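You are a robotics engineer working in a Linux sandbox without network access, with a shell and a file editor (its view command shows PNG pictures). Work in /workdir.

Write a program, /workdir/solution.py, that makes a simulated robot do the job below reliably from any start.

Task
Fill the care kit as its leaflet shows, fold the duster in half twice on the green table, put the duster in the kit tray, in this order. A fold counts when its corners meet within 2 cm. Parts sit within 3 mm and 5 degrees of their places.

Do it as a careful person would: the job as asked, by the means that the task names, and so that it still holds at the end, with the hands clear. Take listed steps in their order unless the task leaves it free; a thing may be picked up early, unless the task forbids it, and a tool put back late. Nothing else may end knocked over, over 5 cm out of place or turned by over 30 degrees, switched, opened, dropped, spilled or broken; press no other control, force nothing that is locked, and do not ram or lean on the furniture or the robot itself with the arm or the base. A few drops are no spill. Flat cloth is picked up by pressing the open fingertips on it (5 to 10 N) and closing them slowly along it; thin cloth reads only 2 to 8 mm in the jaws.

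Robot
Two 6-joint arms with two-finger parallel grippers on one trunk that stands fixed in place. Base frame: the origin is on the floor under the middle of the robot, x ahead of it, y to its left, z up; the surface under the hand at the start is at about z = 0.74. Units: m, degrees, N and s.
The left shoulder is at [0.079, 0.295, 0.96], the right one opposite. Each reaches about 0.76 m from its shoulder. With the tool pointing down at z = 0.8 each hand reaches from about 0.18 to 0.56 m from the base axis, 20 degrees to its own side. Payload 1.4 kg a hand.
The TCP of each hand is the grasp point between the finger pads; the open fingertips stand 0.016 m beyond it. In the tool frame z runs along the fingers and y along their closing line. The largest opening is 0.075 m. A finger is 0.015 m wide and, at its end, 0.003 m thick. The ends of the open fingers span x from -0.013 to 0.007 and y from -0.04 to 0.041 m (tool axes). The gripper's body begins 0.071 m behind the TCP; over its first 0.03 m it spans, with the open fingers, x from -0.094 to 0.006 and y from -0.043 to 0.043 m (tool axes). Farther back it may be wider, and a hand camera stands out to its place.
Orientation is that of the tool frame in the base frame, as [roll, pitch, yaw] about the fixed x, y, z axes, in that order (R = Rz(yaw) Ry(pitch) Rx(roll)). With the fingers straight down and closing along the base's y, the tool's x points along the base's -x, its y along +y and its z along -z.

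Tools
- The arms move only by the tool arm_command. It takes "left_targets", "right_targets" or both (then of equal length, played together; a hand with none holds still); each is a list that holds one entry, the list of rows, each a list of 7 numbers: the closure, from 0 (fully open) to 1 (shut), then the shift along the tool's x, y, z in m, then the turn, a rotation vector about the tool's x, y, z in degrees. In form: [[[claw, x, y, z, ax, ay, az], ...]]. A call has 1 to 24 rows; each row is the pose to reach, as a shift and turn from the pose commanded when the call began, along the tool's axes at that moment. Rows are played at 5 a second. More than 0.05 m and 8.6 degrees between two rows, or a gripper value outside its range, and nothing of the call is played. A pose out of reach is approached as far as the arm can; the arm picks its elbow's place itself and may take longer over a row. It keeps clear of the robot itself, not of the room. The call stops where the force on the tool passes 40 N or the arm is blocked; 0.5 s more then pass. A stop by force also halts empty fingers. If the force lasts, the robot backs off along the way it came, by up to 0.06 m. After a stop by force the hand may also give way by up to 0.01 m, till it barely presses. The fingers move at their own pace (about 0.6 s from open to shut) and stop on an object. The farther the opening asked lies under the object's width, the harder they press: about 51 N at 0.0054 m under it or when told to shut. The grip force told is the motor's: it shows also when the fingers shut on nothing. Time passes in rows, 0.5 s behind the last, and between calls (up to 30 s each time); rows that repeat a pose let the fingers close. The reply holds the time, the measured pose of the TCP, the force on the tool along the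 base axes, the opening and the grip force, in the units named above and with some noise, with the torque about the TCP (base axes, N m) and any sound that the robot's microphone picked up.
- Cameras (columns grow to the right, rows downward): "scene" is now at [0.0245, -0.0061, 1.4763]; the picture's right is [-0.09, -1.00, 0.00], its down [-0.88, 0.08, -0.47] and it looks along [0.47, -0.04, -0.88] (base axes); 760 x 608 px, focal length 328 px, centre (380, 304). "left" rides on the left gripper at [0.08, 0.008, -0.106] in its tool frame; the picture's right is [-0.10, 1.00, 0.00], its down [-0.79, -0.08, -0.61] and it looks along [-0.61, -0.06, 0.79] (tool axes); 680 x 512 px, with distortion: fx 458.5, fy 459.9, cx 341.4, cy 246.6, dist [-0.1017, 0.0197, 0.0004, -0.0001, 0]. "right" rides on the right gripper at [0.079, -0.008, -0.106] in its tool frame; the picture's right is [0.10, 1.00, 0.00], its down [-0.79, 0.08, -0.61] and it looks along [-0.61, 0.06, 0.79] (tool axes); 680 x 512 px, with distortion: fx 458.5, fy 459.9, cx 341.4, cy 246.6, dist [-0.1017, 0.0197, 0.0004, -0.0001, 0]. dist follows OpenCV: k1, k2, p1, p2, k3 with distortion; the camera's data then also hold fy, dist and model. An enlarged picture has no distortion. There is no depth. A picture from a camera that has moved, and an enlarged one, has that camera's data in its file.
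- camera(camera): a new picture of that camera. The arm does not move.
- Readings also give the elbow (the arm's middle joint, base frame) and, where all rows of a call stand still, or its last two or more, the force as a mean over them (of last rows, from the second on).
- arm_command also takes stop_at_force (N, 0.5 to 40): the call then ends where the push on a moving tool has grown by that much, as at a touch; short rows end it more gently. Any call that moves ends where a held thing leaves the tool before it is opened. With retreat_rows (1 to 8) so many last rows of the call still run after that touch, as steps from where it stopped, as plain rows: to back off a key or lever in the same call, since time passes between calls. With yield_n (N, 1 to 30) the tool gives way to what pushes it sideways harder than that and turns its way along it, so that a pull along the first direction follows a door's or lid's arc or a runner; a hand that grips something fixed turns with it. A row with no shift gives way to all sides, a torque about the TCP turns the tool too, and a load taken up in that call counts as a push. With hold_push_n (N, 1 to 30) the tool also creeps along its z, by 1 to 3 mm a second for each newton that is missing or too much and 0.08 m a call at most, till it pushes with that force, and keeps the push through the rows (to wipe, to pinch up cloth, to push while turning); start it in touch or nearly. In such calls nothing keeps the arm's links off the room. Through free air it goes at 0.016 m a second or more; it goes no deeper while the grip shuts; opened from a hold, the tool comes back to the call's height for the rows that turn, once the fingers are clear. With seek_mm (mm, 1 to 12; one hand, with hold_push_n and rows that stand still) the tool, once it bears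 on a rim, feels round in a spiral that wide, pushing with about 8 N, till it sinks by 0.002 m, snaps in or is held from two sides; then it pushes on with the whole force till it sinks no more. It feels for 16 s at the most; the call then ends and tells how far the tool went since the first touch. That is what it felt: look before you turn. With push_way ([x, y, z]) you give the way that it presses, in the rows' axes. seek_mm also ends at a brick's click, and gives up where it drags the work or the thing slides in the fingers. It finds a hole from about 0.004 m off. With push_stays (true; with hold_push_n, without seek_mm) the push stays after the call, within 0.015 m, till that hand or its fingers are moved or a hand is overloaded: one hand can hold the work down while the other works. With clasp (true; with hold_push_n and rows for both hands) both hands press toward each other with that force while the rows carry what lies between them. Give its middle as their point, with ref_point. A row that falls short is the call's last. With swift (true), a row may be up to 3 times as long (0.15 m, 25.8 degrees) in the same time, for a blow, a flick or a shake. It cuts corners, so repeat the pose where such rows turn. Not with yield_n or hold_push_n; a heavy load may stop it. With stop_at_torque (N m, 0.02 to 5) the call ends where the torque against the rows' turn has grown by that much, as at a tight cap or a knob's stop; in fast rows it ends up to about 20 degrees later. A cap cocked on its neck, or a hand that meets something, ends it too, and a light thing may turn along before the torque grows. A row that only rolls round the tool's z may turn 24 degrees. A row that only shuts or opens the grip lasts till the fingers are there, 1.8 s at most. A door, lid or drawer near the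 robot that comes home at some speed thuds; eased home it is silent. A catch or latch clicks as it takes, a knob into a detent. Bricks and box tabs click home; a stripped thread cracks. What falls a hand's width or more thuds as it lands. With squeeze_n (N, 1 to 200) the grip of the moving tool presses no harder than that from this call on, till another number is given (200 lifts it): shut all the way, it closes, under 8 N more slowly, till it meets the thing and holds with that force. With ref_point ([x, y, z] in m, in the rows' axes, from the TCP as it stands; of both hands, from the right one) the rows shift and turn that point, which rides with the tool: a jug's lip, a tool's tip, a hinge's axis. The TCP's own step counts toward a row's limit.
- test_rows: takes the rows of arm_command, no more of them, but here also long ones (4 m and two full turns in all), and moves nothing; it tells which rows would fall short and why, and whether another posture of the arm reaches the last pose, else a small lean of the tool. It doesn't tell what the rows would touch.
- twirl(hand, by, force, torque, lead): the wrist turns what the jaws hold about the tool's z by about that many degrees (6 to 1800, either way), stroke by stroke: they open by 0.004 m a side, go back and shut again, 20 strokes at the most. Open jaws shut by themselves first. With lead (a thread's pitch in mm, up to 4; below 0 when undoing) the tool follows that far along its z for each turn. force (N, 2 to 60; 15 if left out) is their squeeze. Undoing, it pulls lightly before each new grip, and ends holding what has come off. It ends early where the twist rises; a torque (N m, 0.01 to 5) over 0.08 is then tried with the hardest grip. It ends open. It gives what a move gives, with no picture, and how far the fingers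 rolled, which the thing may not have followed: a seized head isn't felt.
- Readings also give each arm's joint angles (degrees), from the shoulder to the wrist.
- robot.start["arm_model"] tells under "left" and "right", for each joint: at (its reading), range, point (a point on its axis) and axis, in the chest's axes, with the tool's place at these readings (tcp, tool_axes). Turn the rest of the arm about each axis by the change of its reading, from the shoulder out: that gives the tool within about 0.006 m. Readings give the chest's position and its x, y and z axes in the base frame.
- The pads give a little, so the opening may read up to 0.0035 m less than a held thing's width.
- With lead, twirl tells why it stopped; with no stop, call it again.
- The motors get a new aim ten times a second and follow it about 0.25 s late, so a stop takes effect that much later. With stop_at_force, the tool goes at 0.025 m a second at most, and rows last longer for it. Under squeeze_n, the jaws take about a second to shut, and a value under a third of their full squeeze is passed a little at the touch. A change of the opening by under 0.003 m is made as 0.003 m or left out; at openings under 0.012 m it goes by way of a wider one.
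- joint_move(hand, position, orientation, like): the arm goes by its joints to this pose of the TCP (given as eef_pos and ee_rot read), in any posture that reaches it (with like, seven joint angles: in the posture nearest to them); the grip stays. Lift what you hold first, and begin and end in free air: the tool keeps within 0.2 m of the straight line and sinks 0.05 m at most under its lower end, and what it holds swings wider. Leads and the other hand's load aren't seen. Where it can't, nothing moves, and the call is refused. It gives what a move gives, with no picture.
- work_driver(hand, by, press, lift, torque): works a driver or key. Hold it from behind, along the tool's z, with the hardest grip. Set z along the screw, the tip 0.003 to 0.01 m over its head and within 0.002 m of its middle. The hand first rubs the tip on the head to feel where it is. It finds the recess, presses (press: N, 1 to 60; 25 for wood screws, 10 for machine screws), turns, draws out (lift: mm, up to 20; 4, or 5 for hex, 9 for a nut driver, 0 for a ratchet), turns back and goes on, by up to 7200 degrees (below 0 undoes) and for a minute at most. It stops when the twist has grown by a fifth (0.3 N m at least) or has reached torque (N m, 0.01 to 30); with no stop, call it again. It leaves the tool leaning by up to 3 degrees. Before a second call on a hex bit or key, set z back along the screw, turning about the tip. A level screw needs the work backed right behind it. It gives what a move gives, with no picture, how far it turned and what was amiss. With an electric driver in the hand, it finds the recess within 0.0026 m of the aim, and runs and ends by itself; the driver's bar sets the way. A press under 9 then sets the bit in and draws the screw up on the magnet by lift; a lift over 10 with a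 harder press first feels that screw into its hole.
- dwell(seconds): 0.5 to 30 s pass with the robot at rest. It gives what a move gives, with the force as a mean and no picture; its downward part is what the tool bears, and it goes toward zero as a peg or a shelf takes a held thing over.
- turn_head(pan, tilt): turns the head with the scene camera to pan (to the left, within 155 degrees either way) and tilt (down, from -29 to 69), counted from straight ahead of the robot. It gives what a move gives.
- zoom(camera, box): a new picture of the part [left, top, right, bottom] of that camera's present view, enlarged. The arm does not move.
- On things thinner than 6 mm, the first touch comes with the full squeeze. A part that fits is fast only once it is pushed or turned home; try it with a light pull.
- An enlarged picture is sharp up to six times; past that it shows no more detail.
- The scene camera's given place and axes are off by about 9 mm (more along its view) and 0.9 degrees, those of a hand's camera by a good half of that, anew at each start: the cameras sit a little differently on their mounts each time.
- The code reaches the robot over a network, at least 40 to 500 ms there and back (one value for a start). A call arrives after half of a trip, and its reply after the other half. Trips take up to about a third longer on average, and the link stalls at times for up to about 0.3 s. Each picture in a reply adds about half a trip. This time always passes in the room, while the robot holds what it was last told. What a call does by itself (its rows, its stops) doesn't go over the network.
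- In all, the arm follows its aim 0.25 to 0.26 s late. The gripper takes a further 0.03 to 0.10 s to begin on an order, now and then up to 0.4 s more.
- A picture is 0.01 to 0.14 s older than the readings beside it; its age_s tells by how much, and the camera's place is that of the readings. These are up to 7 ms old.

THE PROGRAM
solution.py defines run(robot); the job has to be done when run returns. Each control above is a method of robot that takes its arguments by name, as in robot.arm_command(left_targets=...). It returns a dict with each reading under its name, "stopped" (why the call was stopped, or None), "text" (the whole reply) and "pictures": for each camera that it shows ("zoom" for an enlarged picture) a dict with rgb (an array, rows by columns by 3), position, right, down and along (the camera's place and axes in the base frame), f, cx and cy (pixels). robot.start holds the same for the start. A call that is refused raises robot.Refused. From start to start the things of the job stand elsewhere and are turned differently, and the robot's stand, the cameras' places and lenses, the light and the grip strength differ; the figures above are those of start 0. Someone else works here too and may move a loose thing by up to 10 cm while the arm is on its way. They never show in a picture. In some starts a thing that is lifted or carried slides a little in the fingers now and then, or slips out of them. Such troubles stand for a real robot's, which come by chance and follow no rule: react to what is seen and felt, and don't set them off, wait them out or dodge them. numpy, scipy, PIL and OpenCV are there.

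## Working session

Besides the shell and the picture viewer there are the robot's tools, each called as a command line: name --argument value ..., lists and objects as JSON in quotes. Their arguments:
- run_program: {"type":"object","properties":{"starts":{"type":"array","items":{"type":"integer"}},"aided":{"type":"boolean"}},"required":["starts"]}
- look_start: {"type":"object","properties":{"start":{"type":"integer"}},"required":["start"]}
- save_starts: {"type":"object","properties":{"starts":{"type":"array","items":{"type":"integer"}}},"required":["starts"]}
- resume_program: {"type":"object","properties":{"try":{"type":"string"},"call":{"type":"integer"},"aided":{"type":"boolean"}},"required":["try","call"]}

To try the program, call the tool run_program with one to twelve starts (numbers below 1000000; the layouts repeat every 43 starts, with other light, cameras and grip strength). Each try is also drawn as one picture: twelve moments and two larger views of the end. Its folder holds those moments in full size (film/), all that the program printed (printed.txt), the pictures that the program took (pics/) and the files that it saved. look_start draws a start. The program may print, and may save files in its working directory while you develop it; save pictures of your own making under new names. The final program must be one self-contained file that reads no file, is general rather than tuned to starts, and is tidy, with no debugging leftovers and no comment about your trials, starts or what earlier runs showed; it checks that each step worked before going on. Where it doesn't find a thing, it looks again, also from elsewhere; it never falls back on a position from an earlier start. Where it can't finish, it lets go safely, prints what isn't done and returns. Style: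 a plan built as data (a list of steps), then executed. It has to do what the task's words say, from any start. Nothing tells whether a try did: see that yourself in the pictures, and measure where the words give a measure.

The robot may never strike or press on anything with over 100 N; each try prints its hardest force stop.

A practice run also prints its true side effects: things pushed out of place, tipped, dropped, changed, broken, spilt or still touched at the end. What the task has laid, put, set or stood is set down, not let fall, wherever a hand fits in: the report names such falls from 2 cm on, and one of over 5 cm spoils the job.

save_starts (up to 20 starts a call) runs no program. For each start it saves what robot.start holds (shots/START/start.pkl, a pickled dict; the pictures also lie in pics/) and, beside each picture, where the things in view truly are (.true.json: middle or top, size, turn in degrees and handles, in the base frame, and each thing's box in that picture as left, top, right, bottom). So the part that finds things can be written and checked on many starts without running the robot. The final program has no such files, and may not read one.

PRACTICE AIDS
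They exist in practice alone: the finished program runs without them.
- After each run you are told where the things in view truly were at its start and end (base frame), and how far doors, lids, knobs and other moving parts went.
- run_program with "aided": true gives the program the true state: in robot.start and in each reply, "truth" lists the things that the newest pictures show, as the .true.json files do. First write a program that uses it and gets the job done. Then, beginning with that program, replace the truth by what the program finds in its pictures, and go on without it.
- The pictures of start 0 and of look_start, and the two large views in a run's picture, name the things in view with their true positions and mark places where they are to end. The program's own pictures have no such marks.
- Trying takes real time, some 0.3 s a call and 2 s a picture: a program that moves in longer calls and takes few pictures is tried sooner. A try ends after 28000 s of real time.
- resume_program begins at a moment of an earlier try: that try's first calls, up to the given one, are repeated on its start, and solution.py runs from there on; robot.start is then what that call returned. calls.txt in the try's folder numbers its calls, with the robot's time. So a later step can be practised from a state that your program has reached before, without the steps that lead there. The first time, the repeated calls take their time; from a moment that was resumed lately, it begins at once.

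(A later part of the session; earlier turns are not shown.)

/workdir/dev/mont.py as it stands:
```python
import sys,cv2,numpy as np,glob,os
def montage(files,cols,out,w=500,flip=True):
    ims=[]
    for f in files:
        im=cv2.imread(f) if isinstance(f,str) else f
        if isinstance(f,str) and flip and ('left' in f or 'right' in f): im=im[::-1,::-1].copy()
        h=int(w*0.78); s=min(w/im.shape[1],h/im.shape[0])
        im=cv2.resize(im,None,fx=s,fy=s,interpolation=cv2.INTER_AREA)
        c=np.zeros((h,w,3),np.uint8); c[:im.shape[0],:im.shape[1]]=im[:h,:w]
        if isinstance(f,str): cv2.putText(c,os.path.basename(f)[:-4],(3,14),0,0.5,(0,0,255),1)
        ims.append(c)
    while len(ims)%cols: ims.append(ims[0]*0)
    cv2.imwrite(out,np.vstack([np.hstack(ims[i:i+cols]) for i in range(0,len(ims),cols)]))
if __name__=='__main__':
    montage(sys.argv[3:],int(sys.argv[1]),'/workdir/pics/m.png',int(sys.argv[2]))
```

```bash
cd /workdir; cat mk.sh v.sh k.sh
```

```text
#!/bin/sh
cd /workdir; cat src/*.py dev/devx.py "$@" > solution.py; python3 -m py_compile solution.py
#!/bin/sh
# v.sh run from-pattern drop-pattern
for d in /workdir/runs/$1_start*; do echo "== ${d##*start}"; sed -n "/$2/,\$p" $d/log.txt | grep -v "^real\|^DUMP${3:+\\|$3}" | cut -c1-200; grep -h "out of reach\|stopped in" $d/replies.txt | grep -v "left the tool" | cut -c1-130 | head -3; done; date
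#!/bin/sh
for d in /workdir/runs/$1_start*; do echo "== ${d##*start}"; grep  'PART\|^  down\|^  seek\|Trying\|TOPP\|Error\|Trouble\|^real\|FAILED\|carried' $d/log.txt | cut -c1-130 | awk '/^PART/{printf "\n%s:", $2; next} {sub(/stopped in.*force on the tool changed.*/,"STOP"); sub(/\] \[.*\]/,"]"); sub(/carried /,"^"); printf " |%s", $0}' | sed 's/  */ /g' | cut -c1-${2:-420}; echo; done; date
```

```bash
cd /workdir && cat src/h_kit.py src/d_tray.py
```

```text
# ---------------------------------------------------------------- filling the kit

STAND_FRONT, STAND_TOP = 0.165, 0.84
PAD = np.array([-0.004, 0.0, 0.002])
SQUEEZE, PLAY_AT_PART = 40, 0.007

Grasp = namedtuple("Grasp", "turn lean tips")


def fingers(opening):
    return np.vstack([finger_points(opening, side) for side in (-1, 1)])


def clearance(cell, points, but=None):
    """How far points keep from the robot's stand, the leaflet, the tray's walls and the parts."""
    x, y, z = points.T
    gaps = [np.maximum(x - STAND_FRONT, z - STAND_TOP),
            np.maximum(cell.table[0] + 0.08 + (z - TABLE_Z) / 4 - x, y - cell.leaflet - 0.005),
            gap_to_box(level_pose(cell.tray).inward(points), (*-TRAY_SIZE / 2, 0.0), (BLOCK_FRONT + WALL, TRAY_SIZE[1] / 2, WALL_TOP))]
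    for part, pose in cell.parts.items():
        if part is not but:
            tops = [low for _, low, _ in part.drums[1:]] + [part.drums[-1][2]]
            gaps += [gap_to_drum(pose.inward(points), radius, top) for (radius, _, _), top in zip(part.drums, tops)]
    return min(gap.min() for gap in gaps)


def grasp_pose(arm, where, part, grasp):
    """The tool's pose for a part. One that lies on its side is taken near its top."""
    spot = where.at if stands(where) else where.outward([part.drums[0][0], 0.0, min(0.038, part.drums[0][2] - 0.005)])
    pose = placing(PAD, spot, attitude(arm.heading_to(spot) + grasp.turn, grasp.lean))
    return pose.shifted(UP * (spot[2] + grasp.tips - pose.outward(fingers(0.0))[:, 2].min()))


def room_for(arm, pose):
    """What a pose leaves of the arm's reach and of the hand's height over the table."""
    return min(arm.leeway(pose) - 0.006, pose.outward(HAND)[:, 2].min() - TABLE_Z)


def best_grasp(cell, arm, where, part, opening, grasps):
    """The grasp that leaves the most room for the hand and its arm, and of equal ones the plainest, or None."""
    def worth(grasp):
        pose = grasp_pose(arm, where, part, grasp)
        room = min(room_for(arm, pose), 0.012)
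        if room > 0:
            room = min(room, clearance(cell, pose.outward(shape), part))
        return room - 0.00002 * (abs(grasp.lean - 10) + abs(grasp.turn)) - 0.0003 * (grasp.tips != part.tips[0])

    shape = np.vstack([HAND, fingers(opening)])
    grasp = max(grasps, key=worth)
    print('  grasp', arm.name, part.name, grasp, mm(worth(grasp))) #D
    return grasp if worth(grasp) > -0.003 else None


def upright_grasps(part, least_lean=0):
    return [Grasp(turn, lean, tips) for turn in range(-70, 71, 10) for lean in range(least_lean, 60, 3) for tips in part.tips]


def fallen_grasps(arm, where, part, leans, ends):
    along = bearing(where.axes[:, 2]) - arm.heading_to(where.at)
    return [Grasp((along + end + 180) % 360 - 180, lean, max(0.002, part.drums[0][0] - 0.009)) for lean in leans for end in ends]


def opening_for(part, play):
    return min(WIDEST, 2 * (part.drums[0][0] + play))


def clear_rise(cell, start, end, shape, least=0.015, margin=0.01):
    """By how much a straight way has to be raised for a shape that rides with the tool to pass everything."""
    shares = np.linspace(0, 1, 2 + int(norm(end.at - start.at) / 0.015))
    points = np.vstack([start.toward(end, share).outward(shape) for share in shares])
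    return next((rise for rise in np.arange(least, 0.14, 0.005) if clearance(cell, points + UP * rise) > margin), 0.14)


def go(cell, arm, poses, step=0.03, **options):
    if not cell.move({arm: poses}, step, **options):
        raise Trouble(f"the {arm.name} hand was stopped: {cell.stopped}")


def confirm_part(cell, arm, part):
    """Measures with a hand's camera where a part is. Returns whether it was seen."""
    view, known = cell.sight(arm)[0], cell.parts[part]
    free = cell.unhidden(view, arm.free_of_hand(view), part)
    pose = find_part(view, part, spots_round(known.at, 0.012, 0.012, 0.001), free, [known.axes])
    cell.parts[part] = pose or known
    print('  confirm', pose and (mm(pose.at - known.at), truth_of(cell, part, pose.at))) #D
    return pose is not None


def holds(arm, part):
    return -0.006 < arm.width - 2 * part.drums[0][0] < 0.003


def pick_up(cell, arm, part, grasp):
    """Takes a part from where it is. Returns the load: the part and its pose in the tool frame."""
    if grasp is None:
        raise Trouble(f"the {arm.name} hand has no room at the {part.name}")
    pose = grasp_pose(arm, cell.parts[part], part, grasp)
    cell.grip([arm], WIDEST)
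    cell.travel(arm, pose.shifted(-pose.axes[:, 2] * 0.12).raised_to(TRAVEL_Z))
    confirm_part(cell, arm, part)
    pose = grasp_pose(arm, cell.parts[part], part, grasp)
    back = pose.shifted(flat(-pose.axes[:, 2]) * 0.035)
    rise = UP * clear_rise(cell, back, pose, np.vstack([HAND, fingers(WIDEST)]), 0.03)
    go(cell, arm, [back.raised_to(arm.pose.at[2]), back.shifted(rise)])
    if not confirm_part(cell, arm, part):
        raise Trouble(f"the {part.name} is no longer where it was")
    pose, arm.opening = grasp_pose(arm, cell.parts[part], part, grasp), opening_for(part, PLAY_AT_PART)
    go(cell, arm, [arm.drawn_in(pose.shifted(rise))] * 2, 0.02)
    go(cell, arm, [pose.shifted(UP * 0.008)], 0.012)
    cell.settle({arm: pose}, 0.0015, 2)
    cell.grip([arm], 0.0, squeeze_n=SQUEEZE)
    print('  gripped', mm(arm.pose.at - pose.at), mm(arm.width), arm.squeeze, cell.stopped) #D
    if not holds(arm, part):
        raise Trouble(f"the {part.name} is not in the {arm.name} hand")
    at, axes = cell.parts.pop(part)
    held = arm.pose.own(Pose(at, about_z(bearing(np.cross(pose.axes[:, 1], UP))) if axes[2, 2] > 0.7 else axes))
    cell.loads[arm] = SimpleNamespace(part=part, held=held._replace(at=held.at * (1, 0, 1)))
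    return cell.loads[arm]


def holding(arm, load, foot, turn=0, rest=UPRIGHT):
    """The tool's pose that has a held part at rest with its foot at a place."""
    return placing(load.held.at, foot, about_z(arm.heading_to(foot) + turn) @ rest @ load.held.axes.T)


def carry(cell, arm, load, end, margin=0.01):
    """Brings a held part over a pose, low, and round other things rather than over them."""
    def rise_by(via):
        return max(clear_rise(cell, a, b, shape, margin=margin) for a, b in ((start, via), (via, end)))

    shape = np.vstack([HAND, fingers(arm.width), part_points(load.part, load.held)])
    start = arm.pose.shifted(UP * min(0.0, BLOCK_TOP - arm.pose.outward(load.held.at)[2]))
    via, across = start.toward(end, 0.5), unit(np.cross(UP, end.at - start.at))
    if rise_by(via) > 0.032:
        via = min((arm.drawn_in(start.toward(end, share).shifted(across * aside))
                   for aside in (0.0, 0.05, -0.05, 0.1, -0.1) for share in (0.5, 0.2, 0.0)), key=rise_by)
    rise = UP * rise_by(via)
    go(cell, arm, [start.shifted(UP * 0.015).raised_to(arm.pose.at[2]), arm.drawn_in(start.shifted(rise))], 0.012)
    go(cell, arm, [arm.drawn_in(pose.shifted(rise)) for pose in (start.toward(via, 0.5), via, via.toward(end, 0.5), end)], 0.025)
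    print('  carried', mm(rise[2]), mm(arm.width)) #D


def measure_hold(cell, arm, load, edges=None, shown=None):
    """Looks how a part lies in the hand. Returns how far its foot is from where the readings put it, or None."""
    def moved(x):
        return load.held.shifted(load.held.axes @ x[:3]).turned_about(PAD, turned(load.held.axes @ np.r_[x[3:], 0.0]))

    def model(x):
        return outline(shown or load.part, (seen or arm.pose).carrying(moved(x)), view.eye)

    def worth(x):
        pixels, normals = view.normals(*model(x))
        return edge_worth(view, view.smooth, pixels[None], normals, 3.0, free).mean() - 4 * abs(x[2]) - abs(x[4]) / 4

    view, seen = cell.sight(arm, edges, part_points(load.part, arm.pose.carrying(load.held)))
    if not holds(arm, load.part):
        raise Trouble(f"the {load.part.name} has slipped out of the {arm.name} hand")
    free = arm.free_of_hand(view)
    x = max((np.array([0.0, aside, slid, 0.0, swung]) for aside in (-0.001, 0.0, 0.001)
             for slid in np.arange(-0.016, 0.0061, 0.001) for swung in np.arange(-6, 7) * 0.07), key=worth)
    print('  rough', mm(x[:3]), np.degrees(x[4]).round(), round(worth(x), 2)) #D
    x, share = fit_model(view, model, x * (1, 0, 1, 1, 1), [0.0015, 0.001, 0.002, 0.006, 0.02], (7, 5, 3), free)
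    print('  hold', mm(x[:3]), np.degrees(x[3:]).round(1), round(share, 2)) #D
    if share > 0.55:
        load.held = moved(x)
    print('  foot', truth_of(cell, load.part, (seen or arm.pose).outward(load.held.at))) #D
    return seen and seen.outward(load.held.at) - arm.pose.outward(load.held.at)


def bring_foot(cell, arm, load, foot, step=0.01, **options):
    """Brings a held part's foot to a place, and rights the part if it leans."""
    pose = arm.pose
    lean = np.cross(pose.axes @ load.held.axes[:, 2], UP)
    axes = turned(lean) @ pose.axes if 0.07 < norm(lean) < 0.6 else pose.axes
    if not cell.move({arm: [placing(load.held.at, foot, axes)]}, step, **options) and not holds(arm, load.part):
        raise Trouble(f"the {load.part.name} has slipped out of the {arm.name} hand")


def let_go_of(cell, arm, load, play):
    cell.parts[load.part] = arm.pose.carrying(load.held)
    cell.loads.pop(arm)
    cell.grip([arm], opening_for(load.part, play), squeeze_n=200)
    start = arm.pose
    rise = UP * clear_rise(cell, start, start, np.vstack([HAND, fingers(WIDEST)]), 0.04)
    go(cell, arm, [start.shifted(UP * 0.025), arm.drawn_in(start.shifted(rise))], 0.012)


def set_on_duster(cell, arm, load):
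    """Stands a held part on the duster, where both hands reach it. If the hold forbids that, lays it so that it can be raised."""
    rim = cell.rim[0]
    spots = sorted(spots_round(at_height(rim.mean(0), DUSTER_Z), 0.13, 0.13, 0.01), key=lambda at: norm(at[:2] - (0.38, 0.0)))
    spots = [at for at in spots if cv2.pointPolygonTest(rim[:, :2].astype(np.float32), tuple(at[:2]), True) > 0.05
             and clearance(cell, at[None]) > 0.07]
    rests = [(0, UPRIGHT, 0.0)] + [(turn, ON_ITS_SIDE, load.part.drums[0][0]) for turn in (90, -90)]
    choices = ((at + UP * height, turn, rest) for turn, rest, height in rests for at in spots)
    choice = next((choice for choice in choices if room_for(arm, holding(arm, load, *choice)) > 0.008), None)
    if choice is None:
        raise Trouble(f"there is no free spot on the duster for the {load.part.name}")
    end = holding(arm, load, *choice)
    if not stands(arm.pose.carrying(load.held)):
        halfway = Pose(arm.pose.at + UP * 0.025, attitude(bearing(np.cross(arm.pose.axes[:, 1], UP)), 5))
        go(cell, arm, [arm.pose.shifted(UP * 0.025), arm.drawn_in(halfway)], 0.012)
    carry(cell, arm, load, end)
    measure_hold(cell, arm, load)
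    bring_foot(cell, arm, load, choice[0] + UP * 0.007)
    bring_foot(cell, arm, load, choice[0] - UP * 0.002, 0.003, stop_at_force=6)
    print('  stood', mm(arm.pose.outward(load.held.at) - choice[0]), cell.stopped) #D
    let_go_of(cell, arm, load, 0.008)
    cell.parts[load.part] = Pose(at_height(cell.parts[load.part].at, choice[0][2]), choice[2])


def raise_fallen(cell, part):
    """Takes a part that lies on its side, if possible with the hand leaning so far back that it can stand it up."""
    where = cell.parts[part]
    for leans, ends in (([-40], [0]), (range(0, 46, 5), [0, 180])):
        for arm in cell.arms:
            grasp = best_grasp(cell, arm, where, part, opening_for(part, PLAY_AT_PART), fallen_grasps(arm, where, part, leans, ends))
            if grasp is not None:
                return set_on_duster(cell, arm, pick_up(cell, arm, part, grasp))
    raise Trouble(f"no hand has room at the fallen {part.name}")


def hand_over(cell, part):
    """The left hand brings a part to where the right one reaches it."""
    arm = cell.left
    grasp = best_grasp(cell, arm, cell.parts[part], part, opening_for(part, PLAY_AT_PART), upright_grasps(part))
    set_on_duster(cell, arm, pick_up(cell, arm, part, grasp))
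    cell.park(arm)


def sink(cell, arm, load, rim):
    """Lowers a held part into the hole with this rim. Returns whether it went in."""
    def depth():
        return (rim - slack - arm.pose.outward(load.held.at))[2]

    def look(shown=None):
        found = measure_hold(cell, arm, load, tray_edges(cell.tray), shown)
        if found is None and slack is None:
            raise Trouble("the kit tray is no longer where it was")
        return slack if found is None else found

    slack = None
    slack = look()
    carry(cell, arm, load, placing(load.held.at, rim - slack, arm.pose.axes), 0.006)
    bring_foot(cell, arm, load, rim - slack + UP * 0.009, stop_at_force=15)
    for feel in (False, False, True, True):
        for above in (0.004, 0.003):
            slack = look()
            bring_foot(cell, arm, load, rim - slack + UP * above)
        rim = rim + WRONG #D
        for above in (0.0025, 0.002, 0.0015):
            print('  over', mm(arm.pose.outward(load.held.at) + slack - rim)) #D
            if norm(flat(arm.pose.outward(load.held.at) + slack - rim)) > 0.0007:
                bring_foot(cell, arm, load, rim - slack + UP * above)
        bring_foot(cell, arm, load, rim - slack - UP * HOLE_DEPTH, 0.003, stop_at_force=7)
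        print('  down', mm(arm.pose.outward(load.held.at) + slack - rim), arm.force, cell.stopped) #D
        if feel and depth() < HOLE_DEPTH / 2:
            cell.grip([arm], 0.0, 3, hold_push_n=4, seek_mm=6, push_way=(arm.reading.axes.T @ -UP).tolist())
            print('  seek', mm(arm.pose.outward(load.held.at) + slack - rim), arm.force, cell.stopped) #D
            slack = look(sunk(load.part))
            if depth() > HOLE_DEPTH / 3:
                bring_foot(cell, arm, load, rim - slack - UP * (HOLE_DEPTH - 0.001), 0.003, stop_at_force=10)
        rim = rim - WRONG #D
        if depth() > HOLE_DEPTH / 2:
            return True
        bring_foot(cell, arm, load, rim - slack + UP * 0.007)
    return False


def insert(cell, part):
    """The right hand takes a part and sets it into its hole."""
    arm, where, hole = cell.right, cell.parts[part], standing(hole_floor(cell.tray, part))
    least = next((lean for lean in range(0, 45, 3)
                  if arm.reaches(grasp_pose(arm, where, part, Grasp(0, lean, part.tips[0])), 0.015)), 45)
    at_hole = best_grasp(cell, arm, hole, part, opening_for(part, 0.003), upright_grasps(part, least))
    if at_hole is None:
        raise Trouble(f"the right hand has no room at the hole for the {part.name}")
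    alike = [at_hole._replace(turn=turn) for turn in range(-70, 71, 10)]
    load = pick_up(cell, arm, part, best_grasp(cell, arm, where, part, opening_for(part, PLAY_AT_PART), alike))
    rim = hole.at + UP * HOLE_DEPTH
    carry(cell, arm, load, holding(arm, load, rim, at_hole.turn).shifted(level_pose(cell.tray).axes[:, 0] * -0.06))
    if not sink(cell, arm, load, rim):
        raise Trouble(f"the {part.name} did not go into its hole")
    let_go_of(cell, arm, load, 0.003)


def seat_part(cell, part):
    """Looks where a part is and moves it on, until it is seen in its hole."""
    for _ in range(7):
        try:
            empty_hands(cell)
            cell.survey_kit(part)
            if part in cell.seated:
                return
            if not stands(cell.parts[part]):
                raise_fallen(cell, part)
                continue
            if not cell.right.reaches(grasp_pose(cell.right, cell.parts[part], part, Grasp(0, 20, part.tips[0])), 0.015):
                hand_over(cell, part)
            insert(cell, part)
        except Trouble as trouble:
            print(f"Trying again: {trouble}.")
    raise Trouble(f"the {part.name} is not in its hole")


def empty_hands(cell):
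    """Sets what a hand still holds on the duster, and raises both hands."""
    for arm in cell.arms:
        load = cell.loads.get(arm)
        if load and holds(arm, load.part):
            set_on_duster(cell, arm, load)
        cell.loads.pop(arm, None)
        if arm.pose.at[2] < TRAVEL_Z - 0.01:
            cell.grip([arm], min(WIDEST, arm.width + 0.008), squeeze_n=200, limp=True)
            cell.move({arm: [arm.pose.shifted(UP * 0.025), arm.drawn_in(arm.pose.raised_to(TRAVEL_Z))]}, 0.015, limp=True)
# ---------------------------------------------------------------- the tray and the parts

TRAY_SIZE = np.array([0.316, 0.236])
TRAY_FLOOR, BLOCK_TOP, WALL_TOP = 0.745, 0.757, 0.766
BLOCK_FRONT, HOLES_X, WALL, HOLE_DEPTH = 0.07, 0.114, 0.006, BLOCK_TOP - TRAY_FLOOR

# drums: radius, bottom and top of the cylinders that make a part; rings: radius and height of the lines round it;
# hole: its y in the tray and its radius; tips: heights for the fingertips; redness: log red to green of its top.
Part = namedtuple("Part", "name drums rings hole tips redness")
TIN = Part("polish tin", ((0.0276, 0.0, 0.0205), (0.028, 0.0205, 0.0282)), ((0.0276, 0.002), (0.028, 0.0205)),
           (0.0812, 0.0292), (0.014,), (-9, 9))
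BOTTLE = Part("oil bottle", ((0.017, 0.0, 0.05), (0.011, 0.0636, 0.078)), ((0.017, 0.0), (0.017, 0.0125), (0.017, 0.0425)),
              (0.0217, 0.0188), (0.032, 0.024), (-9, 0.25))
BRUSH = Part("buffing brush", ((0.02, 0.0, 0.02), (0.0185, 0.0216, 0.038)), ((0.02, 0.0), (0.0177, 0.0216)),
             (-0.0299, 0.0217), (0.012,), (-9, 0.3))
DARK_STICK = Part("dark filler stick", ((0.0095, 0.0, 0.05),), ((0.0095, 0.0), (0.0095, 0.0145), (0.0095, 0.0285)),
                  (-0.0696, 0.0112), (0.028, 0.037), (0.28, 9))
LIGHT_STICK = DARK_STICK._replace(name="light filler stick", hole=(-0.0994, 0.0112), redness=(-0.15, 0.28))
PARTS = TIN, BOTTLE, BRUSH, DARK_STICK, LIGHT_STICK
UPRIGHT, ON_ITS_SIDE = np.eye(3), turned([0.0, np.pi / 2, 0.0])


def standing(at):
    return Pose(np.asarray(at, float), UPRIGHT)


def stands(pose):
    return pose.axes[2, 2] > 0.7


def level_pose(place):
    return Pose(at_height(place, 0.0), about_z(np.degrees(place[2])))


def hole_floor(tray, part):
    return level_pose(tray).outward([HOLES_X, part.hole[0], TRAY_FLOOR])


def tray_edges(tray):
    """The edges of the tray that show from above: the block's top with its holes, and the walls' tops."""
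    x, y = TRAY_SIZE / 2
    edges = [arc(np.array([HOLES_X, part.hole[0], BLOCK_TOP]), part.hole[1], 14 + int(part.hole[1] * 1000)) for part in PARTS]
    edges += [segment((front, -y + WALL, BLOCK_TOP), (front, y - WALL, BLOCK_TOP), 30) for front in (x, BLOCK_FRONT)]
    edges += [segment((-x + WALL, -y + WALL, WALL_TOP), (-x + WALL, y - WALL, WALL_TOP), 20)]
    for side in (-1, 1):
        edges += [segment((BLOCK_FRONT + 0.01, side * y, BLOCK_TOP), (x, side * y, BLOCK_TOP), 12),
                  segment((-x + WALL, side * (y - WALL), WALL_TOP), (BLOCK_FRONT, side * (y - WALL), WALL_TOP), 20)]
    points, tangents = joined(edges)
    return level_pose(tray).outward(points), tangents @ level_pose(tray).axes.T


def fit_tray(view, tray, free):
    """The tray's place, fitted from a rough one, or None if it is not there."""
    points, tangents = tray_edges(tray)
    middle = points.mean(0)
    shift = best_shift(view, points, tangents, 25 * view.pixels_per_mm(middle), view.smooth, free)
    tray = tray + flat(view.on_plane(view.project(middle) + shift, middle[2]) - middle)
    tray, share = fit_model(view, tray_edges, tray, [0.02, 0.02, 0.1], (9, 6, 4, 3, 2), free)
    return tray if share > 0.6 else None


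def part_points(part, pose):
    return pose.outward(np.vstack([arc(UP * z, radius, 16)[0] for radius, low, high in part.drums
                                   for z in np.linspace(low, high, 4)]))


def sunk(part):
    """What shows of a part that sits in its hole."""
    return part._replace(drums=tuple((radius, max(low, HOLE_DEPTH), high) for radius, low, high in part.drums),
                         rings=tuple(ring for ring in part.rings if ring[1] > HOLE_DEPTH))


def outline(part, pose, eye):
    """The edges of a part as an eye sees them: its sides, the near half of its rings, and its top."""
    local = pose.inward(eye)
    toward = np.arctan2(local[1], local[0])
    half = np.arccos(min(part.drums[0][0] / max(norm(local[:2]), 1e-6), 0.9))
    edges = [arc(UP * z, radius, 7 + int(radius * 500), toward - 0.85 * half, toward + 0.85 * half) for radius, z in part.rings]
    for radius, low, high in part.drums:
        for angle in (toward - half, toward + half):
            side = radius * np.array([np.cos(angle), np.sin(angle), 0.0])
            edges.append(segment(side + UP * low, side + UP * high, 2 + int((high - low) * 300)))
    span = np.pi if local[2] > high else half
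    points, tangents = joined(edges + [arc(UP * high, radius, 12 + int(radius * 800), toward - span, toward + span)])
    return pose.outward(points), tangents @ pose.axes.T


def find_part(view, part, spots, free, attitudes=(UPRIGHT,)):
    """The pose of a part that has one of the attitudes and its foot on or near one of the spots, or None."""
    green, best = greenness(view), (0.3, None)
    for axes in attitudes:
        tops = view.project(spots + axes[:, 2] * (part.drums[-1][2] - 0.003))[:, None]
        redness = sample(view.tones, tops)[:, 0, 1]
        likely = spots[view.shows(tops[:, 0], -15) & (sample(green, tops)[:, 0, 0] < 0.8)
                       & (redness > part.redness[0]) & (redness < part.redness[1])]
        tiles = np.unique(likely // (0.05, 0.05, 0.003), axis=0, return_inverse=True)[1].ravel()
        for tile in set(tiles):
            group = likely[tiles == tile]
            middle = group.mean(0)
            points, tangents = outline(part, Pose(middle, axes), view.eye)
            step = max(1.5, 1.3 * view.pixels_per_mm(middle))
            pixels, normals = view.project(points + (group - middle)[:, None]), view.normals(points, tangents)[1]
            worth = edge_worth(view, view.smooth, pixels, normals, step, free).mean(1)
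            if worth.max() > best[0]:
                best = worth.max(), Pose(group[worth.argmax()], axes)
    if best[1] is None:
        return None

    def moved(x):
        return best[1].turned_about(best[1].outward(UP * 0.025), turned(UP * x[2])).shifted(flat(x))

    x, share = fit_model(view, lambda x: outline(part, moved(x), view.eye), np.zeros(3), [0.01, 0.01, 0.1],
                         (2 + 2 * view.pixels_per_mm(best[1].at), 3, 2), free)
    print('   find', part.name, mm(moved(x).at), round(share, 2), round(best[0], 2)) #D
    return moved(x) if share > (0.5 if len(attitudes) == 1 else 0.57) else None


def spots_round(middle, half_x, half_y, pitch=0.002):
    return middle + np.stack(np.meshgrid(np.arange(-half_x, half_x, pitch), np.arange(-half_y, half_y, pitch), [0.0]), -1).reshape(-1, 3)


def leaflet_end(view, table):
    """How far to the left the leaflet stands."""
    spots = at_height(table, TABLE_Z) + np.c_[np.full(150, 0.14), np.linspace(-0.15, 0.3, 150), np.zeros(150)]
    green = sample(greenness(view), view.project(spots)[:, None])[:, 0, 0] > 0.5
    return spots[(ndimage.minimum_filter1d(green, 3)).argmax() if green.any() else -1, 1]


def gap_to_drum(points, radius, top):
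    aside, above = norm(points[:, :2]) - radius, points[:, 2] - top
    return np.where((aside > 0) & (above > 0), np.hypot(aside, above), np.maximum(aside, above))


def gap_to_box(points, low, high):
    outside = np.maximum(np.asarray(low) - points, points - high)
    return norm(np.maximum(outside, 0)) + np.minimum(outside.max(1), 0)
```

```bash
cd /workdir && ./v.sh 068 '^V' 'probe\|moved\|learn\|match' | cut -c1-170 | head -120; ls runs/068_start0/ runs/068_start0/film; cat runs/068_start0/tags.txt
```

```text
== 0
   bare 0.0
   pinch [('[3,-1,0]', 1.8, 39), ('[1,2,-1]', 1.8, 46)]
fold1 GAPS [42,-21] [-1,-25] angle -82 sides [316,158,322,159] box 172x345 fill 0.87 at 412,45
   bare 0.014
turned GAPS [26,38] [26,-3] angle -1 sides [162,311,159,323] box 173x345 fill 0.88 at 424,18
   bare 0.007
   edge left [-2,0,1] corner [-1,0,0]
   edge right [-2,0,1] corner [-1,0,0]
   pinch [('[7,-8,-1]', 2.0, 52), ('[5,9,-2]', 3.0, 51)]
   left behind left 0.0 [21,-4,21]
   left behind right 0.0 [23,1,17]
  held [[-49,-34,-21],[0,11,3]]
   far edge points 20
  regrip [1.8, 2.5] held [[-61,-58,15],[1,20,10]] beside 16.2 far [[-4,-29,0],[3,0,0]] at 41.3 skew 12.7
  relaid [[-54,-54,22],[13,-14,1],[26,14,1],[5,20,28]] tip [-3,2,20] tilt -25
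sides [183,147,179,156] box 172x183 fill 0.87 at 408,30
  FOLD2 top 31 S 52.8 [[-27,15,-8],[-19,44,-8],[-23,48,-1]]
   bare 0.0
   pinch [('[2,4,-3]', 2.5, 34)]
  nipped top 36 S 56.5 [[-30,15,-3],[-23,45,-3],[-27,50,4]]
  up top 181 S 84.2 [[-71,-6,-45],[-16,32,-48],[-20,44,-42]]
  across top 182 S 89.0 [[-75,20,-43],[-15,63,-36],[-19,64,-23]]
  laid top 55 S 80.1 [[-75,27,-1],[-18,54,0],[-20,51,6]]
sides [202,147,171,160] box 182x198 fill 0.83 at 382,-286
  TRAY top 45 S 81.9 [[-78,24,-1],[-19,52,0],[-23,50,8]]
  in tray [-103,-113] [90,94]
== 10
   bare 0.0
   pinch [('[3,0,1]', 1.9, 41), ('[1,2,-2]', 1.9, 49)]
fold1 GAPS [-3,-10] [-1,-8] angle -91 sides [324,135,331,153] box 332x160 fill 0.91 at 422,70
   bare 0.008
turned GAPS [6,-4] [9,-1] angle -4 sides [158,329,140,327] box 164x337 fill 0.90 at 486,50
   bare 0.037
   edge left [-3,-1,1] corner [-2,-1,0]
   edge right [-4,0,1] corner [-2,-1,0]
   pinch [('[6,-6,0]', 3.0, 58), ('[5,6,-3]', 3.7, 45)]
   left behind left 0.0 [23,-3,20]
   left behind right 0.01 [23,1,18]
  held [[0,12,2],[0,10,6]]
   far edge points 23
  regrip [3.0, 3.0] held [[2,13,7],[3,8,10]] beside 16.0 far [[6,-11,0],[-2,2,0]] at 62.2 skew 4.9
  relaid [[4,11,36],[23,7,1],[18,19,1],[5,5,39]] tip [2,0,31] tilt -20
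sides [167,159,151,140] box 160x168 fill 0.90 at 458,59
  FOLD2 top 34 S 29.3 [[-11,-5,-2],[-17,7,-2],[5,-12,2]]
   bare 0.0
   pinch [('[1,0,-3]', 4.8, 7)]
  nipped top 33 S 32.8 [[-8,1,-1],[-14,12,-1],[13,-6,4]]
  up top 139 S 36.9 [[-17,12,-1],[-19,21,0],[5,-7,0]]
  across top 143 S 53.5 [[-33,27,-1],[-30,28,0],[12,-2,-1]]
  laid top 50 S 50.4 [[-35,22,-5],[-32,23,-4],[11,3,3]]
sides [171,159,155,179] box 177x179 fill 0.87 at 447,-248
  TRAY top 35 S 51.3 [[-36,22,-4],[-33,24,-3],[11,3,4]]
  in tray [-77,-99] [103,82]
== 14
   bare 0.0
   pinch [('[3,0,-1]', 1.8, 55), ('[2,3,-3]', 1.6, 56)]
fold1 GAPS [-3,-7] [-1,-6] angle -90 sides [320,159,329,155] box 333x165 fill 0.89 at 430,68
   bare 0.006
turned GAPS [3,-4] [7,1] angle -5 sides [160,313,161,323] box 166x326 fill 0.92 at 516,47
   bare 0.04
   edge left [-3,1,1] corner [-2,1,0]
   edge right [-5,0,1] corner [-2,1,0]
   pinch [('[7,-6,-2]', 3.2, 42), ('[7,9,-2]', 8.1, 56)]
   left behind left 0.0 [23,-4,18]
   left behind right 0.0 [22,1,16]
  held [[1,10,1],[1,5,2]]
   far edge points 23
  regrip [2.1, 1.9] held [[2,6,32],[3,-2,15]] beside 15.7 far [[6,-26,0],[-12,0,0]] at 46.3 skew 4.4
  relaid [[7,5,53],[24,-12,1],[12,16,1],[4,-3,36]] tip [1,0,23] tilt -12
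sides [177,151,167,168] box 176x165 fill 0.87 at 470,60
  FOLD2 top 38 S 40.3 [[1,-13,-35],[-12,16,-35],[10,-5,-15]]
   bare 0.0
   pinch [('[4,6,1]', 3.2, 11)]
  nipped top 36 S 37.0 [[-7,-12,-21],[-17,16,-21],[11,-6,-11]]
  up top 146 S 18.8 [[-8,-15,-8],[-7,-1,-8],[-5,-1,-2]]
  across top 149 S 59.1 [[-11,-39,-29],[-12,17,-10],[-11,5,-7]]
  laid top 40 S 23.7 [[-8,-9,-14],[-13,14,-14],[-11,2,-10]]
sides [168,134,154,148] box 172x163 fill 0.86 at 480,-247
  TRAY top 40 S 23.3 [[-7,-10,-15],[-11,13,-15],[-10,2,-10]]
  in tray [-68,-90] [97,85]
== 22
   bare 0.0
   pinch [('[3,-1,2]', 1.7, 56), ('[2,1,-1]', 1.7, 56)]
fold1 GAPS [0,-11] [0,-5] angle -91 sides [322,159,328,153] box 334x164 fill 0.90 at 384,72
   bare 0.003
turned GAPS [8,-1] [5,0] angle -3 sides [157,314,160,328] box 166x329 fill 0.91 at 388,53
   bare 0.0
   edge left [-2,0,1] corner [-1,0,0]
   edge right [-2,0,1] corner [-1,0,0]
   pinch [('[2,-10,1]', 0.0, 43), ('[6,8,-1]', 8.3, 56)]
   left behind left 1.0 [21,-6,17]
   left behind right 0.0 [22,1,14]
  held [[-23,14,-17],[-24,8,-17]]
   edge left [-2,-6,0] corner [-17,-5,0]
   pinch [('[0,-2,21]', 47.9, 0)]
   left behind left 1.0 [25,-3,47]
   left behind right 0.0 [31,6,27]
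  held [[-26,17,-47],[-26,9,-47]]
   edge left [-1,0,0] corner [-18,-5,0]
   pinch [('[-1,1,33]', 47.9, 0)]
   left behind left 1.0 [26,0,59]
   left behind right 0.0 [31,5,36]
  held [[-26,10,-59],[-24,-1,-58]]
15, in run
    try: experiment(Proxy(robot))
         ~~~~~~~~~~^^^^^^^^^^^^^^
  File "solution.py", line 1803, in experiment
    whole(c)
    ~~~~~^^^
  File "solution.py", line 1786, in whole
    fold_lengthwise(c); print(shape(c)); state(c,'FOLD2',c.rim[0].mean(0),.13)
    ~~~~~~~~~~~~~~~^^^
  File "solution.py", line 1620, in fold_lengthwise
    beside = take_near_end(cell, corners, along, across)
  File "solution.py", line 1594, in take_near_end
    raise Trouble("the fingers did not catch both layers of the duster")
<run_path>.Trouble: the fingers did not catch both layers of the duster

left hand out of reach, approached as far as the arm can: row 1 (row 1: the arm would meet the robot's body; short by 0.008 m and 
runs/068_start0/:
calls.txt
film
film.png
keep.pkl
log.txt
pics
printed.txt
replies.txt
solution.py
tags.txt

runs/068_start0/film:
00_0s.png
01_13s.png
02_42s.png
03_68s.png
04_89s.png
05_121s.png
06_135s.png
07_157s.png
08_197s.png
09_250s.png
10_280s.png
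11_318s.png
fold1 31
turned 37
lefthover0 41
righthover0 42
leftlift0 45
rightlift0 46
lifted 47
far 48
regrip 49
relaid 50
relaidh 51
FOLD2 54
nip 60
nipped 61
up 62
across 63
laid 64
TRAY 67
```

```bash
cd /workdir && cat dev/pick.py; python3 dev/pick.py 068 "0 10 14" 520 fold1 turned; cat runs/068_start0/printed.txt | head -30
```

```text
import sys,re,os
# pick.py RUN "starts" tags...  -> montage of the head zooms logged with these tags (+N: Nth picture after)
run,starts=sys.argv[1],sys.argv[2].split(); out=[]
for s in starts:
    d=f'/workdir/runs/{run}_start{s}'; idx=dict(l.split()[:2] for l in open(d+'/tags.txt')) if os.path.exists(d+'/tags.txt') else {}
    P=sorted(f for f in os.listdir(d+'/pics') if f.endswith('.png'))
    for t in sys.argv[4:]:
        m=re.match(r'(.*?)([+-]\d+)?$',t); n=idx.get(m[1])
        if n is None: out.append(f'{d}/pics/000_scene.png'); continue
        k=int(n)+2; out.append(f'{d}/pics/'+P[min(len(P)-1,k+int(m[2] or 0))])
os.system(f'python3 /workdir/dev/mont.py {len(sys.argv)-4} {sys.argv[3]} '+' '.join(out))
```

View /workdir/pics/m.png

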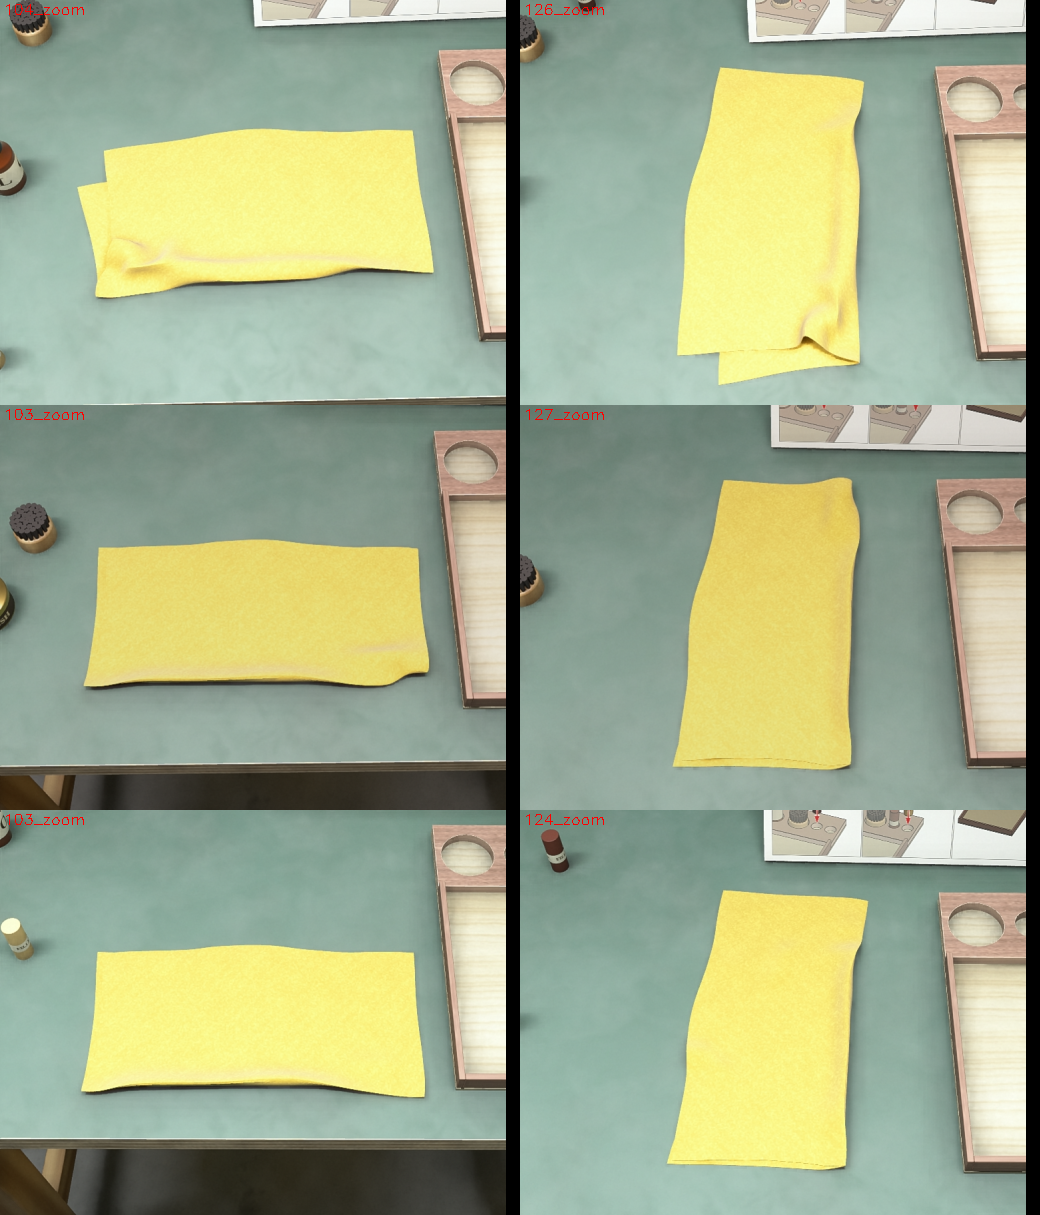

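```bash
cd /workdir && grep -n "" runs/068_start0/calls.txt | sed -n '58,100p' | cut -c1-110; python3 dev/mont.py 2 600 runs/068_start0/film/04_89s.png runs/068_start0/film/05_121s.png runs/068_start0/film/06_135s.png runs/068_start0/film/07_157s.png
```

```text
58:58 68.6 s camera
59:59 71.0 s arm_command
60:60 72.0 s dwell
61:61 72.1 s camera
62:62 76.2 s arm_command
63:63 77.2 s dwell
64:64 77.3 s zoom
65:65 77.7 s zoom
66:66 78.0 s camera
67:67 78.1 s zoom
68:68 79.1 s arm_command
69:69 83.5 s arm_command
70:70 87.8 s arm_command
71:71 89.2 s arm_command
72:72 89.2 s zoom
73:73 90.5 s arm_command
74:74 91.2 s arm_command
75:75 92.0 s arm_command
76:76 92.7 s arm_command
77:77 97.8 s arm_command
78:78 101.7 s arm_command
79:79 107.0 s arm_command
80:80 113.2 s arm_command
81:81 115.2 s arm_command
82:82 116.3 s arm_command
83:83 120.7 s arm_command
84:84 125.1 s arm_command
85:85 125.1 s camera
86:86 125.2 s zoom
87:87 125.3 s zoom
88:88 125.4 s camera
89:89 125.5 s zoom
90:90 126.6 s arm_command
91:91 130.5 s arm_command
92:92 134.7 s arm_command
93:93 136.1 s arm_command
94:94 136.1 s zoom
95:95 137.3 s arm_command
96:96 138.1 s arm_command
97:97 138.9 s arm_command
98:98 140.8 s arm_command
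99:99 146.0 s arm_command
100:100 147.6 s arm_command
```

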